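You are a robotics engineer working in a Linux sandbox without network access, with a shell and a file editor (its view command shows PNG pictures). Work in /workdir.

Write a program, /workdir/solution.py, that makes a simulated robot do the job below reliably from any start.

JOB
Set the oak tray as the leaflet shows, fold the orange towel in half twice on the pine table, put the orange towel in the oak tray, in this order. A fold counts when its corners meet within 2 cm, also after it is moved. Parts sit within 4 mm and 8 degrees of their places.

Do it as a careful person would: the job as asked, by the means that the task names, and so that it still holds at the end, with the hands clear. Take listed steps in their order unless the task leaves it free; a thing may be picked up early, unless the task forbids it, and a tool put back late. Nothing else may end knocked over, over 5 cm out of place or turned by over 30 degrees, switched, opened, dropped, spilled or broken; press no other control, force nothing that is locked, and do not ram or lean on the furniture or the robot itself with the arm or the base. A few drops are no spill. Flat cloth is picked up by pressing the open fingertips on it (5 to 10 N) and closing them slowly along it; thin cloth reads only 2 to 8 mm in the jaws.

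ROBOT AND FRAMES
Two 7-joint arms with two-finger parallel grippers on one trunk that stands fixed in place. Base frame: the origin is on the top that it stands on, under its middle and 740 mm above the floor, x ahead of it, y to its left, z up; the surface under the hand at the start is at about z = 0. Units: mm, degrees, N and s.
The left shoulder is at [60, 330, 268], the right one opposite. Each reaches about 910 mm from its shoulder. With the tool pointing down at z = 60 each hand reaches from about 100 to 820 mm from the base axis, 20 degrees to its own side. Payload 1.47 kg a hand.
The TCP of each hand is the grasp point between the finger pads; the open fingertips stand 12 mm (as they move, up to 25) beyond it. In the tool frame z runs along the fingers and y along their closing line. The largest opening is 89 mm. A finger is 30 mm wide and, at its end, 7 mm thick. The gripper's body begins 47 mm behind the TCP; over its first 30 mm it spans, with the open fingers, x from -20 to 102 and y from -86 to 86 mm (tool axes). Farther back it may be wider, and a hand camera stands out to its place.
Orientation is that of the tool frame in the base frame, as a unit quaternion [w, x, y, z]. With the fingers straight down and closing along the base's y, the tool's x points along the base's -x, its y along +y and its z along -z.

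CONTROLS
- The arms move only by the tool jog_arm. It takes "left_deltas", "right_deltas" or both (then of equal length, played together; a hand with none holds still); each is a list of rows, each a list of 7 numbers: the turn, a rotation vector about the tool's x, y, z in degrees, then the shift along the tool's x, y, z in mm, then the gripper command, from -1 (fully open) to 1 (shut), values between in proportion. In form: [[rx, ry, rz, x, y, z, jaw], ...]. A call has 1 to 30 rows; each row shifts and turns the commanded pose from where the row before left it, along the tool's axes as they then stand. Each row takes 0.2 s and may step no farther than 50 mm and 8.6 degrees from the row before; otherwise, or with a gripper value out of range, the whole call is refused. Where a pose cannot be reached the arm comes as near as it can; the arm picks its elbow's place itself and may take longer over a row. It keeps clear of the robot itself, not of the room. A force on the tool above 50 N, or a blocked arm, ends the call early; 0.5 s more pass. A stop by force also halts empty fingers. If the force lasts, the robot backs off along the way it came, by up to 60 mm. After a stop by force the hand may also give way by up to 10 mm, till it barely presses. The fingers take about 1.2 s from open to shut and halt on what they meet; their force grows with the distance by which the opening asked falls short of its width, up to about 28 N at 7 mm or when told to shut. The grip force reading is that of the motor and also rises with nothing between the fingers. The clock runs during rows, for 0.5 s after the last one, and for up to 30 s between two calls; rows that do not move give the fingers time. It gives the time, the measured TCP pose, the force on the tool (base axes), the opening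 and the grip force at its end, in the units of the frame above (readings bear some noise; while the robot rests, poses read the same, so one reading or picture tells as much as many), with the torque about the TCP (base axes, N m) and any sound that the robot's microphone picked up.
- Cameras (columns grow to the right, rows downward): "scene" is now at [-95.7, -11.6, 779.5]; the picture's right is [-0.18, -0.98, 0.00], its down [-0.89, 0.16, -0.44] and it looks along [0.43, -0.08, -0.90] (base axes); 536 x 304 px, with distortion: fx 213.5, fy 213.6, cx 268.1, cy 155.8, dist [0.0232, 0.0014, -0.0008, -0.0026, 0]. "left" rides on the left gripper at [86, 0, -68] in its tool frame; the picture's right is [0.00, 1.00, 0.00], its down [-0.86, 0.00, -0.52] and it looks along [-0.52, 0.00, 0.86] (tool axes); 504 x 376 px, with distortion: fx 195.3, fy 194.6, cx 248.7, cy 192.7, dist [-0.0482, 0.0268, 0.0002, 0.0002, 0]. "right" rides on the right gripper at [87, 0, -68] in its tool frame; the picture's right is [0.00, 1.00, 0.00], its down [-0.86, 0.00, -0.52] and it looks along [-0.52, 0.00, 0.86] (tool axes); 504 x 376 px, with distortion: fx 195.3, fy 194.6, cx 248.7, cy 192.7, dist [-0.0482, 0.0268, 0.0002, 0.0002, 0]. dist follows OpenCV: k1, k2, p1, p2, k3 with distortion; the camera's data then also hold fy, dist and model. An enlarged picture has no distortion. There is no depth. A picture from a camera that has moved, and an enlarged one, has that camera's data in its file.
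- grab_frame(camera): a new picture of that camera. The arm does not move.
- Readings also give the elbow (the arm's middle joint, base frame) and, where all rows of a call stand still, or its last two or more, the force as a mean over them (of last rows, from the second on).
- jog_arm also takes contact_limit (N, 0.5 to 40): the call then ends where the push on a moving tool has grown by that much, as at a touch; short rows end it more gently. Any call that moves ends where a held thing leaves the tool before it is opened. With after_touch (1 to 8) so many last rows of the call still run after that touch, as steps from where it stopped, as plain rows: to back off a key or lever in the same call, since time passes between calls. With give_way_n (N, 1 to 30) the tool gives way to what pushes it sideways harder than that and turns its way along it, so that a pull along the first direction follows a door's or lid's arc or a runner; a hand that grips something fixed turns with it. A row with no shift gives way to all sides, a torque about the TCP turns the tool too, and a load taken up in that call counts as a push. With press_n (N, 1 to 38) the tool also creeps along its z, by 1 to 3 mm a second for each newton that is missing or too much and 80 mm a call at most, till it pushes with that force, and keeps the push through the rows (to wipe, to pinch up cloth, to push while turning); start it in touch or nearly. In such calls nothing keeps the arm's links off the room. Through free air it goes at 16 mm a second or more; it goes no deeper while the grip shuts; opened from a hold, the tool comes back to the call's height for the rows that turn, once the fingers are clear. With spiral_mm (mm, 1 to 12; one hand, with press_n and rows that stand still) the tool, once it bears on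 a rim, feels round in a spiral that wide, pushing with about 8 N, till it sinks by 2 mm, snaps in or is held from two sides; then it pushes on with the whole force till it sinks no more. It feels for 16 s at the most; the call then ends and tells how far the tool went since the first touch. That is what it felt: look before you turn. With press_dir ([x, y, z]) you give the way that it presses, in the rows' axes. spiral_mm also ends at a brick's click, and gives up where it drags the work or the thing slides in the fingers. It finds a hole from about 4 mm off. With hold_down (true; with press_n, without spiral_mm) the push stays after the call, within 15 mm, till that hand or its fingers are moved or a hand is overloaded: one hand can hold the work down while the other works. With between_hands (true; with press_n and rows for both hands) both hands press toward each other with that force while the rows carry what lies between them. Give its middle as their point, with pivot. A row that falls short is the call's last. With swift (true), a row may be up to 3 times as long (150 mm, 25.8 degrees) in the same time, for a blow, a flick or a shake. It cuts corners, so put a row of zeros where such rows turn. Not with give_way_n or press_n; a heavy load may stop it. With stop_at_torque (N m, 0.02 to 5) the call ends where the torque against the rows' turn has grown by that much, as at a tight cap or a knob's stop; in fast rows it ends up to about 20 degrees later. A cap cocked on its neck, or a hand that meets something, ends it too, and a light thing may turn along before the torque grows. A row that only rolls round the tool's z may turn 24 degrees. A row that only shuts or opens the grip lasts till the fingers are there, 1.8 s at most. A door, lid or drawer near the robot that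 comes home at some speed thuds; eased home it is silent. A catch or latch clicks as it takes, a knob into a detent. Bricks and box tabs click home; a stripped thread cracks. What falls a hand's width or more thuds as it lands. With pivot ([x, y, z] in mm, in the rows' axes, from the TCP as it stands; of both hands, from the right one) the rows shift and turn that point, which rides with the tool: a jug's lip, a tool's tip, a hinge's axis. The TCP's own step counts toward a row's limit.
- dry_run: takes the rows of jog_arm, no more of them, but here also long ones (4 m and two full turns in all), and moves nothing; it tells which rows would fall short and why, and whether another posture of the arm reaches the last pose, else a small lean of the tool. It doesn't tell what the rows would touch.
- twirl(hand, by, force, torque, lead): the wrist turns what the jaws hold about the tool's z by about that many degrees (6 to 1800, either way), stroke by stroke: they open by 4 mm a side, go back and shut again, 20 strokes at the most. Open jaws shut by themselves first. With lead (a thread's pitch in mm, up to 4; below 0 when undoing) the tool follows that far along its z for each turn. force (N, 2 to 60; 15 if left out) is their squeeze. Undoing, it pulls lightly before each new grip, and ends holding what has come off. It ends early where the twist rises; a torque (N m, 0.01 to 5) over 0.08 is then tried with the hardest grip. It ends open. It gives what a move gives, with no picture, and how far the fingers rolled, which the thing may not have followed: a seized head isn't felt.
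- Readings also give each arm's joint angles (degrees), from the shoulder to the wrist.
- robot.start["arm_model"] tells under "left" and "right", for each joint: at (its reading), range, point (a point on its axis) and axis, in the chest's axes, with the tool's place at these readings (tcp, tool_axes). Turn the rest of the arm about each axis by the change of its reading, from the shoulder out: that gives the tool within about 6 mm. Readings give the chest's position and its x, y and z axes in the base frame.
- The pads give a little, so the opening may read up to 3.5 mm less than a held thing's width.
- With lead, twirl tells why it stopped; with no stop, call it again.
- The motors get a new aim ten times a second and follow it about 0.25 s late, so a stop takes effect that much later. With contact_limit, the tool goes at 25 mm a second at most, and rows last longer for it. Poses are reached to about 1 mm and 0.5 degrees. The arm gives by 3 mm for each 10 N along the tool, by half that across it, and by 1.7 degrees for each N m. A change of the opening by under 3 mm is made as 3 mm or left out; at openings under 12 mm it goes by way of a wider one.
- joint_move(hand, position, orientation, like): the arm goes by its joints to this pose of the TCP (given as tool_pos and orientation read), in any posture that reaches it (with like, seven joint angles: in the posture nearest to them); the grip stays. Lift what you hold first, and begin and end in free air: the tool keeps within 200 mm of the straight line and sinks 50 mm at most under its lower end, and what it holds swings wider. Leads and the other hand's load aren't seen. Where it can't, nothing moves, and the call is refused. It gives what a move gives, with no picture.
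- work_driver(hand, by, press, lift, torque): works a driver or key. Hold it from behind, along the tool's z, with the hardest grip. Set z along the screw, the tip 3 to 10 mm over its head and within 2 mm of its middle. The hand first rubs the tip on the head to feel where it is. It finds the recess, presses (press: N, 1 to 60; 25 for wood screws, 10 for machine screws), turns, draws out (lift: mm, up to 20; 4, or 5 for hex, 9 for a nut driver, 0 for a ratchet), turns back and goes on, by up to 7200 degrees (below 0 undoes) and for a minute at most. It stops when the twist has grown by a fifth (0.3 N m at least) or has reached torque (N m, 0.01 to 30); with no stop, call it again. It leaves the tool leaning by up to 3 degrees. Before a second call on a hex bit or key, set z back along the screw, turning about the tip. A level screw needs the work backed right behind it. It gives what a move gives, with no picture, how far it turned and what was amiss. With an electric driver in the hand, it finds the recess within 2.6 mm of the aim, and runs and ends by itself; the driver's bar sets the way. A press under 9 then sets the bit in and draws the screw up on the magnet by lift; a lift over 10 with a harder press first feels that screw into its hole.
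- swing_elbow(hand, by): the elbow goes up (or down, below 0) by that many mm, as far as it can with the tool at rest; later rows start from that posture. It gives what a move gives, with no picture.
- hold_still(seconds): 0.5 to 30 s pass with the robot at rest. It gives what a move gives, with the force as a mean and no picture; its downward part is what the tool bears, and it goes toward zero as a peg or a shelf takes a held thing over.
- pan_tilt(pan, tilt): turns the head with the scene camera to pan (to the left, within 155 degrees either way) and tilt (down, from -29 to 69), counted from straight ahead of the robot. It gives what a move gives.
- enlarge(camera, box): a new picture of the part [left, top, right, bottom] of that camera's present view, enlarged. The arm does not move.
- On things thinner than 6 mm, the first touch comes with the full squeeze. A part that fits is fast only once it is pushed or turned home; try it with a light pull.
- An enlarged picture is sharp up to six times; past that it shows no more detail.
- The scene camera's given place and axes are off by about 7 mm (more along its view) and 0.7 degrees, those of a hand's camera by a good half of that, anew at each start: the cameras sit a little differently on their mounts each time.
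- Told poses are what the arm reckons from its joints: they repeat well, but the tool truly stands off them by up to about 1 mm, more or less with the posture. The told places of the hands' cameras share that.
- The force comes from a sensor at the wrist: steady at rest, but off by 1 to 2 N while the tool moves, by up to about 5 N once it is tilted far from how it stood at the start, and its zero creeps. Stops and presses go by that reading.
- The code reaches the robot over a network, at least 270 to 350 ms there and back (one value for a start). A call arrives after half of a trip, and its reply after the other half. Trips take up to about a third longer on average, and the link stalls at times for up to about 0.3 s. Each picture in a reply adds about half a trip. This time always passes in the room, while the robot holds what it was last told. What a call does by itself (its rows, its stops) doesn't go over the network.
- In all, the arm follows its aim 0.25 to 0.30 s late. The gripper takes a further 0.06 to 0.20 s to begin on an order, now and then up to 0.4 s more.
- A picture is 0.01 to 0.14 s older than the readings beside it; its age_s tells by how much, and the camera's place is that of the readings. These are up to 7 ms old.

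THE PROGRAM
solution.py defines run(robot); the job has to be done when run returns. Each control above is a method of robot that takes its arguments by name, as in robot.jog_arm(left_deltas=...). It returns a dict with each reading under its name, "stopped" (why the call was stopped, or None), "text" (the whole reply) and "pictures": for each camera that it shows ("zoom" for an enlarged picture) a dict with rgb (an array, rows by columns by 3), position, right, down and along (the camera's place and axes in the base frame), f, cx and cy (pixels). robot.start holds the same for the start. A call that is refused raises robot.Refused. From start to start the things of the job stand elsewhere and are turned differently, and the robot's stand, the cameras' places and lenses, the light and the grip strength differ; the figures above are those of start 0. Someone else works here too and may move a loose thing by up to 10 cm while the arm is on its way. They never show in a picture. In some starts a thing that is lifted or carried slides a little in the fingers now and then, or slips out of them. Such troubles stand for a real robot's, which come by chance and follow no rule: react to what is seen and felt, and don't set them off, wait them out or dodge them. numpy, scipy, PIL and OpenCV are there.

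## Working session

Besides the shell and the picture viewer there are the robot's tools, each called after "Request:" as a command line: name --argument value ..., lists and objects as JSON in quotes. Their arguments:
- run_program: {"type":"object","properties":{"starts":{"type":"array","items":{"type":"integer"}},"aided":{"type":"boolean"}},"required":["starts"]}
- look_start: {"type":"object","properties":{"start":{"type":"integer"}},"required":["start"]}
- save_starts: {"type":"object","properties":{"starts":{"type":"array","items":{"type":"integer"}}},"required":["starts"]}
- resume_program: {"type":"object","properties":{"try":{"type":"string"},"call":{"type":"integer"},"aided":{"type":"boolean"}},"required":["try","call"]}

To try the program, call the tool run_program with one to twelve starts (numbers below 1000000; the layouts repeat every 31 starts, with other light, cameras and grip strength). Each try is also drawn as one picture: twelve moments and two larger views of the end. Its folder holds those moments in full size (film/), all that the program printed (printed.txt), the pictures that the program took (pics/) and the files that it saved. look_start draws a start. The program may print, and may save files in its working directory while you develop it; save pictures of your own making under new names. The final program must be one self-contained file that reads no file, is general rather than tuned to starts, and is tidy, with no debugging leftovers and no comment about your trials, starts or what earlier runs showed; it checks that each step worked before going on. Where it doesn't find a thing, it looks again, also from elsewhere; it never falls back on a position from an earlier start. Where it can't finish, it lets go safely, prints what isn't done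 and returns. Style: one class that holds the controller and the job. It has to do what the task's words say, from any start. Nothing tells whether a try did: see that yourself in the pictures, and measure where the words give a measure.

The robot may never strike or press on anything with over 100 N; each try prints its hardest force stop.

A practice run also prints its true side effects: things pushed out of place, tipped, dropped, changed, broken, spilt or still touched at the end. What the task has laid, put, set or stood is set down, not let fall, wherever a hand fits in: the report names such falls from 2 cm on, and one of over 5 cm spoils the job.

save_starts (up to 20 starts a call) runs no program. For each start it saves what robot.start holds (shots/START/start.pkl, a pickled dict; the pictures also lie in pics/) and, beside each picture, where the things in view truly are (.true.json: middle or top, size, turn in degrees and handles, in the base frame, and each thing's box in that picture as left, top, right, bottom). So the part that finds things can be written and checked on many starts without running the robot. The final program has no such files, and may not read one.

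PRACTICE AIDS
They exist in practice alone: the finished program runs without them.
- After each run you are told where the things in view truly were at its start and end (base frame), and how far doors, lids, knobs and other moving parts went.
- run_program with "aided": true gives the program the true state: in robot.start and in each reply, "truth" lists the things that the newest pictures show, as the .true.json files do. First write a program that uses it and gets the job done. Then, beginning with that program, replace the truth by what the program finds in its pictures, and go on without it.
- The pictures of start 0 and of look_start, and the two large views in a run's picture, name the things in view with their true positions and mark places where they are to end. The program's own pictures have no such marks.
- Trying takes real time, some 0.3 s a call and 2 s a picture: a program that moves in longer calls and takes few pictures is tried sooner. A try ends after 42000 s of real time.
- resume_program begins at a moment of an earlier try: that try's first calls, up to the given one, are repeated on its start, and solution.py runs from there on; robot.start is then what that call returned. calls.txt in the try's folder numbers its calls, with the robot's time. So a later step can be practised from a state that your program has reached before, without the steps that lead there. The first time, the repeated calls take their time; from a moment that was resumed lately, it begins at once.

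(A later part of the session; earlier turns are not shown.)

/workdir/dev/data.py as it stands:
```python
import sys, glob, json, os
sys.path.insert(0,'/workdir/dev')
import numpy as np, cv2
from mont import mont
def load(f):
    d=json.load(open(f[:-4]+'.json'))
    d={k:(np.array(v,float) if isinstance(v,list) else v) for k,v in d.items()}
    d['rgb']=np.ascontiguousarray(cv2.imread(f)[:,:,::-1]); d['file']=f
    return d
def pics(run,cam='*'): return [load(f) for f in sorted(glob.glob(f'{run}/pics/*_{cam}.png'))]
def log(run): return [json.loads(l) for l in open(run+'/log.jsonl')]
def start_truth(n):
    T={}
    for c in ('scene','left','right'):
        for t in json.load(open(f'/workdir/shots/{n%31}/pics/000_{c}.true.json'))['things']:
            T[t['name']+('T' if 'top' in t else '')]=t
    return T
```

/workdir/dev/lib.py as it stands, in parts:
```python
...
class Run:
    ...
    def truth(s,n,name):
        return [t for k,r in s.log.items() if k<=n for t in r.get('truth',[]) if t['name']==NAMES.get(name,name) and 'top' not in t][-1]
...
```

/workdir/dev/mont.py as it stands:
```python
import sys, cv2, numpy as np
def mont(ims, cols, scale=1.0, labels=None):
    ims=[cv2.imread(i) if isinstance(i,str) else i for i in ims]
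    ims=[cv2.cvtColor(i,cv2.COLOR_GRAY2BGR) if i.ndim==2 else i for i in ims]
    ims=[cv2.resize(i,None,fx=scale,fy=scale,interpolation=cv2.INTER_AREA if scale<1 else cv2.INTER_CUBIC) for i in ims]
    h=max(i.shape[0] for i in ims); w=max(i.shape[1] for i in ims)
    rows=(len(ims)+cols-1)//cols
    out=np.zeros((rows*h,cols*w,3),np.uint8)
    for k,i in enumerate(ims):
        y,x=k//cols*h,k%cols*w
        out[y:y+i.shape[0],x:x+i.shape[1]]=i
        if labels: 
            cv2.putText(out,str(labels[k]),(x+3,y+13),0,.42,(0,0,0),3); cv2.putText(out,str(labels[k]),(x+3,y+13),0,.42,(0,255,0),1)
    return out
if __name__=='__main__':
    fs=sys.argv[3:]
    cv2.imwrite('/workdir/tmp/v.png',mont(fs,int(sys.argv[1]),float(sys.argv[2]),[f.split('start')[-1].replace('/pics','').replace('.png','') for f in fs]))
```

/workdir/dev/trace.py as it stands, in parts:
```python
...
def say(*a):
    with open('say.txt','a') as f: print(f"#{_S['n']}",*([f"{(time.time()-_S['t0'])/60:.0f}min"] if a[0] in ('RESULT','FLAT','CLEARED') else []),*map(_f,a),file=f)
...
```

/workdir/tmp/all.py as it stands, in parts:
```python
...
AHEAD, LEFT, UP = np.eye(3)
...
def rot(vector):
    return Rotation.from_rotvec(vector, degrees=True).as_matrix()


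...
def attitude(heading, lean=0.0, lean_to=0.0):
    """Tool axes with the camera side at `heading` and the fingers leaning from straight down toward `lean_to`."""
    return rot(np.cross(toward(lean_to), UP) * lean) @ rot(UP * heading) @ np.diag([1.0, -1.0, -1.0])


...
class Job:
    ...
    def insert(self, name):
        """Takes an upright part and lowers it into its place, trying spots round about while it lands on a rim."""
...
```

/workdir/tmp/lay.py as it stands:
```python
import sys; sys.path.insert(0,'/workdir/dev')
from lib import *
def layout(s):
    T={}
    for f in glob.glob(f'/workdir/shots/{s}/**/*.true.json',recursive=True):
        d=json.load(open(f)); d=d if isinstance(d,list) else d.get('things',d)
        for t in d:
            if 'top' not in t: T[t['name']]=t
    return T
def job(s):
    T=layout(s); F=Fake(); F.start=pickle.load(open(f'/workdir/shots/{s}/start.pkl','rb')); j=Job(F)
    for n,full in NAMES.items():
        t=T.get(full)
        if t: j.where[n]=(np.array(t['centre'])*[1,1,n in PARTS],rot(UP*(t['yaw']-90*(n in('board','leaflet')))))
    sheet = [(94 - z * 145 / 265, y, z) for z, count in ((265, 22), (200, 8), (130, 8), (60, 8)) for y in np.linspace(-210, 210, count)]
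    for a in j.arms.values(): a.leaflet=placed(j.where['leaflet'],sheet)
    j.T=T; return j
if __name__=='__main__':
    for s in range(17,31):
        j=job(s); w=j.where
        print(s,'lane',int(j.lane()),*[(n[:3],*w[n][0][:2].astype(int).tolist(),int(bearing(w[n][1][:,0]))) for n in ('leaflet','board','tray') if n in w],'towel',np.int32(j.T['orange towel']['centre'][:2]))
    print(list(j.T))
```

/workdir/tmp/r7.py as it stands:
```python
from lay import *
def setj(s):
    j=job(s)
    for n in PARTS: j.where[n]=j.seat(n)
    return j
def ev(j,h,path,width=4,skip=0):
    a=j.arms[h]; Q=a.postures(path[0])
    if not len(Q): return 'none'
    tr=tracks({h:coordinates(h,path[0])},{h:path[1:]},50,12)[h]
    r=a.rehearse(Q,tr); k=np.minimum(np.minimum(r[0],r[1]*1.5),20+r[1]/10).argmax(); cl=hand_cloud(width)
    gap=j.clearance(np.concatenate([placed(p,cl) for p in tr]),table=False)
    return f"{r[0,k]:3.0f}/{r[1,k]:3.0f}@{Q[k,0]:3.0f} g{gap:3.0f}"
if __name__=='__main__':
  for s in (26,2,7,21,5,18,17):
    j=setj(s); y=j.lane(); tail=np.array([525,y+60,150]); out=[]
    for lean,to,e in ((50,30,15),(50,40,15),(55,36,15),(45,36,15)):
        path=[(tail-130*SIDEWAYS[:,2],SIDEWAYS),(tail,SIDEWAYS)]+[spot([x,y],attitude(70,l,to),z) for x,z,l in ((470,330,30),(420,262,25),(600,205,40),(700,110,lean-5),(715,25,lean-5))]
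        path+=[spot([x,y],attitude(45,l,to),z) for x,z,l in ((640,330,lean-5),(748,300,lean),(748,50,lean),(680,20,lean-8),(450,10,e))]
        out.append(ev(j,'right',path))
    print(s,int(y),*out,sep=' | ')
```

View /workdir/tmp/v.png

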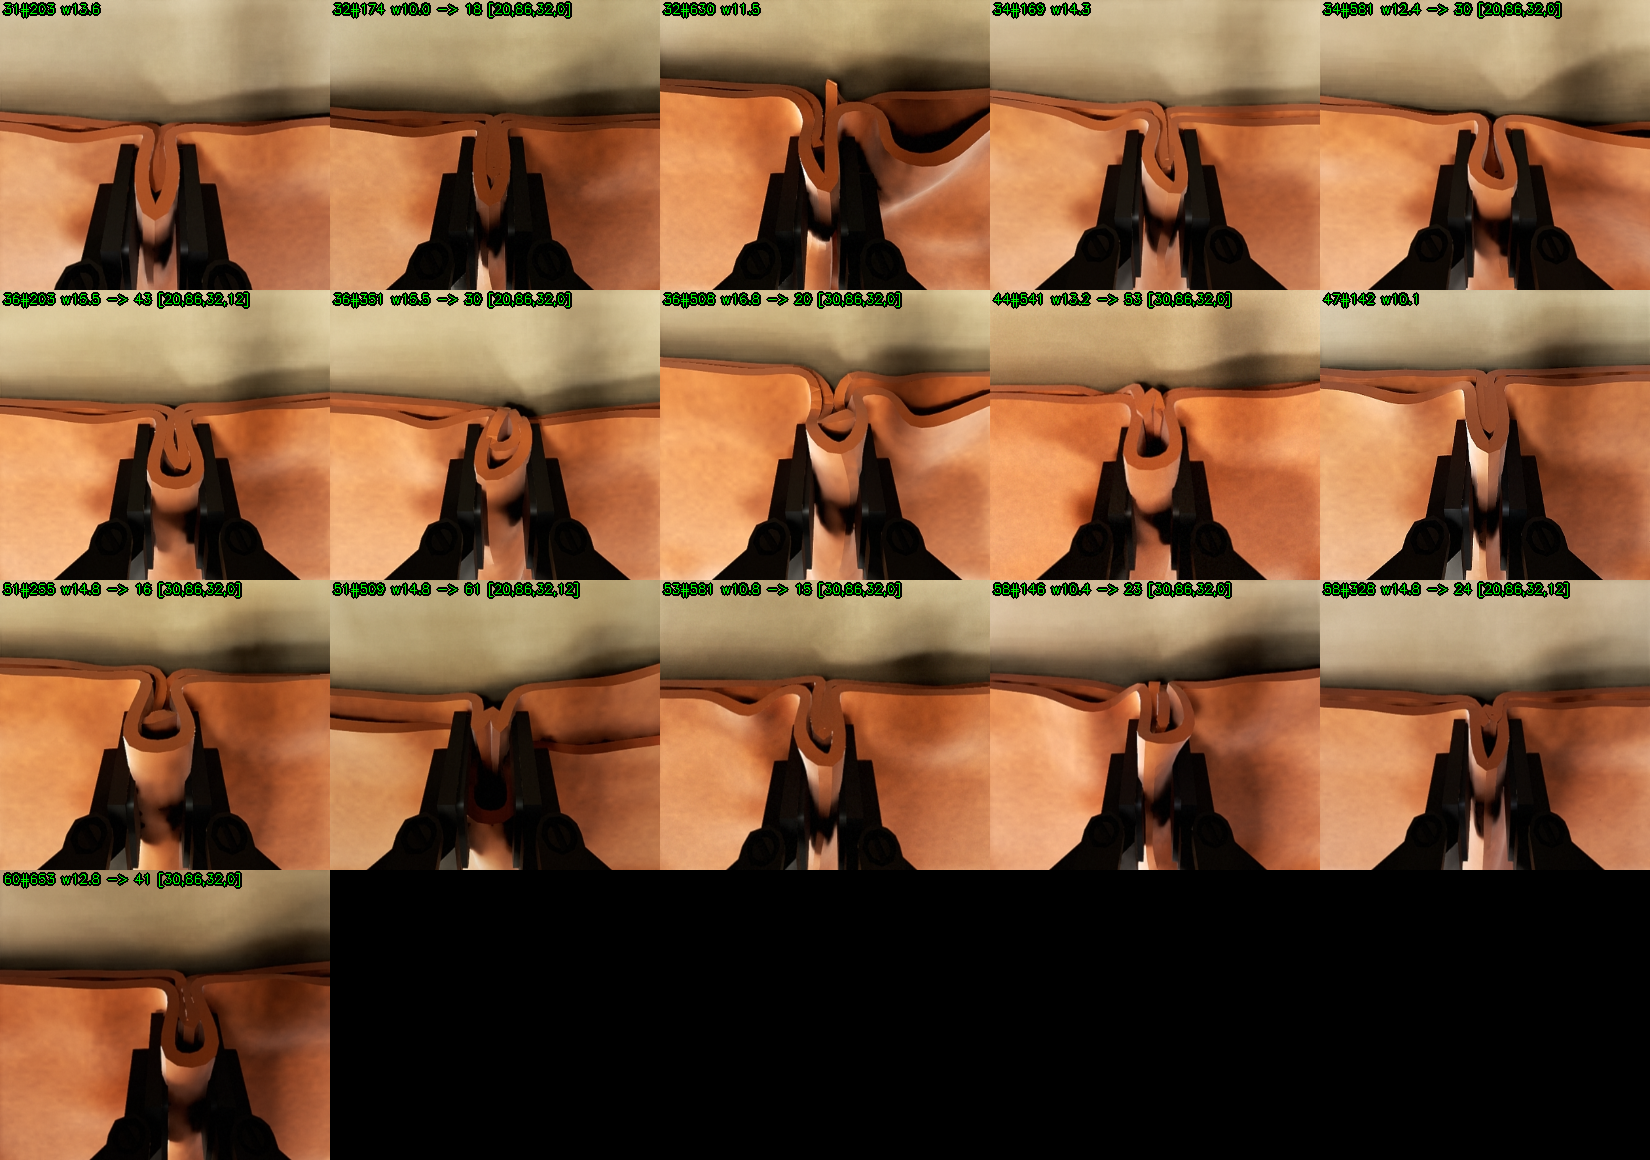

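```bash
cd /workdir
cp -r src tmp/src_073; for d in runs/073_*; do grep -B2 "RESULT fold1" $d/say.txt | grep -E "outline|TOWEL" | sed 's/tips.*//; s/ d .*//; s/^#[0-9]* TOWEL//' | paste - - ; done; grep -n "" runs/073_start47/calls.txt | sed -n 116,122p | cut -c1-100
```

```text
#196 outline 523 [393,149] 1.2 [535,131] 86 	  [[585,-69,7],[604,324,10],[600,326,3],[575,-66,3]] .49 top 37
#167 outline 520 [395,157] .90 [538,186] 87 	  [[586,-15,8],[603,380,10],[597,380,3],[582,-11,3]] .48 top 27
#623 outline 522 [394,155] .90 [534,189] 88 	  [[599,384,13],[581,-9,9],[581,-11,3],[597,382,3]] .49 top 25
#162 outline 520 [395,146] .89 [543,138] 90 	  [[590,-60,3],[601,334,9],[595,338,3],[608,-44,3]] .49 top 36
#574 outline 524 [396,148] .99 [534,134] 88 	  [[585,-57,3],[595,325,25],[600,328,3],[584,-21,3]] .49 top 35
#197 outline 514 [393,156] .90 [543,247] 89 	  [[599,50,8],[595,444,15],[590,443,3],[596,52,3]] .48 top 31
#344 outline 512 [390,158] 1.2 [544,241] 90 	  [[600,46,8],[598,437,9],[596,439,3],[595,49,3]] .49 top 25
#501 outline 519 [394,149] 1.1 [542,248] 91 	  [[600,51,3],[596,444,3],[597,448,10],[602,52,9]] .50 top 35
#534 outline 518 [394,155] 1.3 [541,176] 87 	  [[598,372,3],[587,-18,3],[593,-23,8],[602,370,10]] .48 top 37
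#135 outline 517 [395,152] .96 [533,141] 92 	  [[597,-56,8],[583,339,11],[580,339,3],[595,-54,3]] .49 top 28
#248 outline 509 [393,154] .99 [544,205] 90 	  [[592,9,8],[600,402,10],[596,403,3],[587,14,3]] .48 top 33
#502 outline 544 [395,157] .95 [541,214] 88 	  [[606,20,3],[596,415,3],[603,410,9],[575,15,8]] .51 top 25
#574 outline 519 [393,159] .85 [535,222] 87 	  [[581,24,7],[596,415,7],[589,417,4],[580,30,3]] .48 top 31
#140 outline 524 [393,153] 1.1 [536,228] 87 	  [[584,28,8],[599,422,8],[590,426,3],[581,34,3]] .49 top 32
#322 outline 517 [391,161] .98 [544,240] 90 	  [[595,437,3],[597,44,3],[601,44,10],[599,437,13]] .49 top 13
#643 outline 524 [397,151] 1.2 [537,226] 86 	  [[584,27,8],[603,420,10],[599,423,3],[583,31,3]] .49 top 38
116:116 242.3 s grab_frame
117:117 247.5 s jog_arm
118:118 247.8 s grab_frame
119:119 253.1 s jog_arm
120:120 256.7 s jog_arm
121:121 259.1 s jog_arm
122:122 269.4 s jog_arm
```

```bash
cd /workdir && cat > tmp/q4.py <<'E'
import sys,re; sys.path.insert(0,'/workdir/dev')
from lib import *
for d in sorted(glob.glob('runs/043_*')):
    R=Run(d); out=[]
    for l in open(d+'/say.txt'):
        m=re.match(r'#(\d+) RESULT (held1|fold1)',l)
        if m:
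            K=np.array(R.truth(int(m[1]),'orange towel')['own_corners']); K=K[np.lexsort((K[:,2],K[:,1]>200))]; out.append(K[:,0].astype(int))
            if m[2]=='fold1': print(*out); out=[]
E
python3 tmp/q4.py; python3 dev/mont.py 4 .9 runs/073_start{31/c196,32/c167,36/c197,47/c135,53/c574,58/c140,58/c322,60/c643,32/c183,36/c213,53/c590,58/c338}.jpg
```

```text
[596 596 599 598] [597 597 599 599]
[581 518 610 586] [584 518 610 586]
[616 584 610 584] [616 584 610 585]
[516 592 581 579] [594 516 581 580]
[607 578 612 586] [607 578 613 586]
[581 582 584 584] [581 583 584 585]
[600 596 597 597] [600 596 597 597]
[547 615 599 599] [549 616 600 600]
[595 598 600 600] [595 598 600 600]
[597 534 619 581] [597 534 619 581]
```

View /workdir/tmp/v.png

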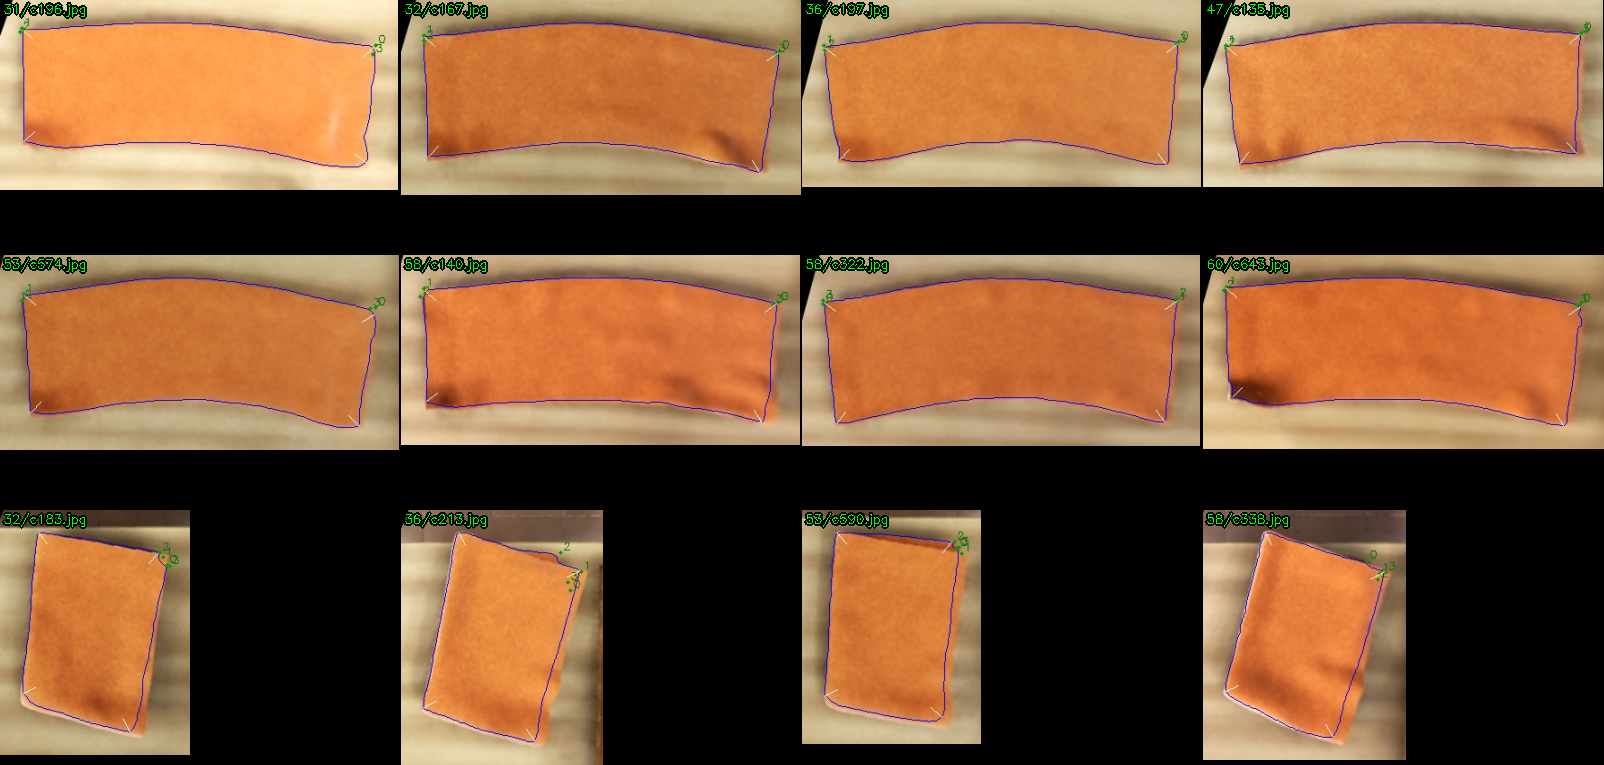

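```bash
cd /workdir && cat > tmp/r43.py <<'E'
from r7 import *
T=lambda p,r,l:(lambda a:(np.array(p,float)-25*a[:,2],a))(rot(LEFT*-r)@attitude(0,l,90))
for s in (16,2,25,30,17):
    j=setj(s); out=[]
    for r0,r1,l1 in ((14,18,0),(14,24,0),(14,24,10),(14,30,10),(14,32,20),(14,40,20)):
        W=[T([760,415,63],r0,-42),T([760,365,-6],r0,-42),T([752,373,23],r0,-42),T([720,310,110],r0,-35),T([705,217,175],r1,-10),T([720,115,120],r1,l1),T([757,56,18],r1,l1),T([757,25,30],r1+4,l1-5)]
        out.append(ev(j,'left',W,30))
    print(s,*out,sep=' | ')
E
python3 tmp/r43.py
```

```text
16 |  36/  5@132 g 81 |  36/ 10@132 g 78 |  36/  1@132 g 65 |  36/  4@132 g 65 |  36/ -5@132 g 55 |  36/ -2@132 g 55
2 |  37/  5@132 g 65 |  37/  9@132 g 62 |  37/  0@132 g 52 |  37/  4@132 g 50 |  37/ -5@132 g 39 |  37/ -2@132 g 34
25 |  27/  5@132 g 47 |  29/ 10@132 g 47 |  24/  0@132 g 40 |  26/  4@132 g 38 |  19/ -5@132 g 30 |  22/ -2@132 g 25
30 |  15/  5@132 g 53 |  18/ 10@132 g 50 |  11/  0@132 g 43 |  14/  4@132 g 41 |   5/ -5@132 g 31 |   9/ -2@132 g 27
17 |  35/  5@132 g 27 |  36/ 10@132 g 24 |  32/  0@132 g 24 |  34/  4@132 g 22 |  27/ -5@132 g 20 |  30/ -2@132 g 16
```

```bash
cd /workdir; ls; wc -l src/*.py; cat dev/mk.sh
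```

```text
__pycache__
dev
pics
runs
shots
solution.py
src
start0
tmp
  154 src/0_geometry.py
  333 src/1_vision.py
   79 src/2_cloth.py
   88 src/3_arm.py
  285 src/4_control.py
  243 src/5_tray.py
  333 src/6_towel.py
 1515 total
#!/bin/bash
# mk.sh MAIN [RUN N] : dev build = src + trace + main (+ the job's state at my call number N of RUN, for boot())
cd /workdir; rm -f tmp/v.png; cat src/[0-8]*.py dev/trace.py dev/$1.py > solution.py
python3 - $2 $3 >> solution.py <<'P'
import sys,pickle,zlib,base64
st=None
if len(sys.argv)>2:
    f=open(f'runs/{sys.argv[1]}/states.pkl','rb')
    while True:
        try: n,s=pickle.load(f)
        except EOFError: break
        if n>int(sys.argv[2]): break
    st=base64.b64encode(zlib.compress(pickle.dumps(s)))
print('_STATE=',st)
P
python3 -m py_compile solution.py
```

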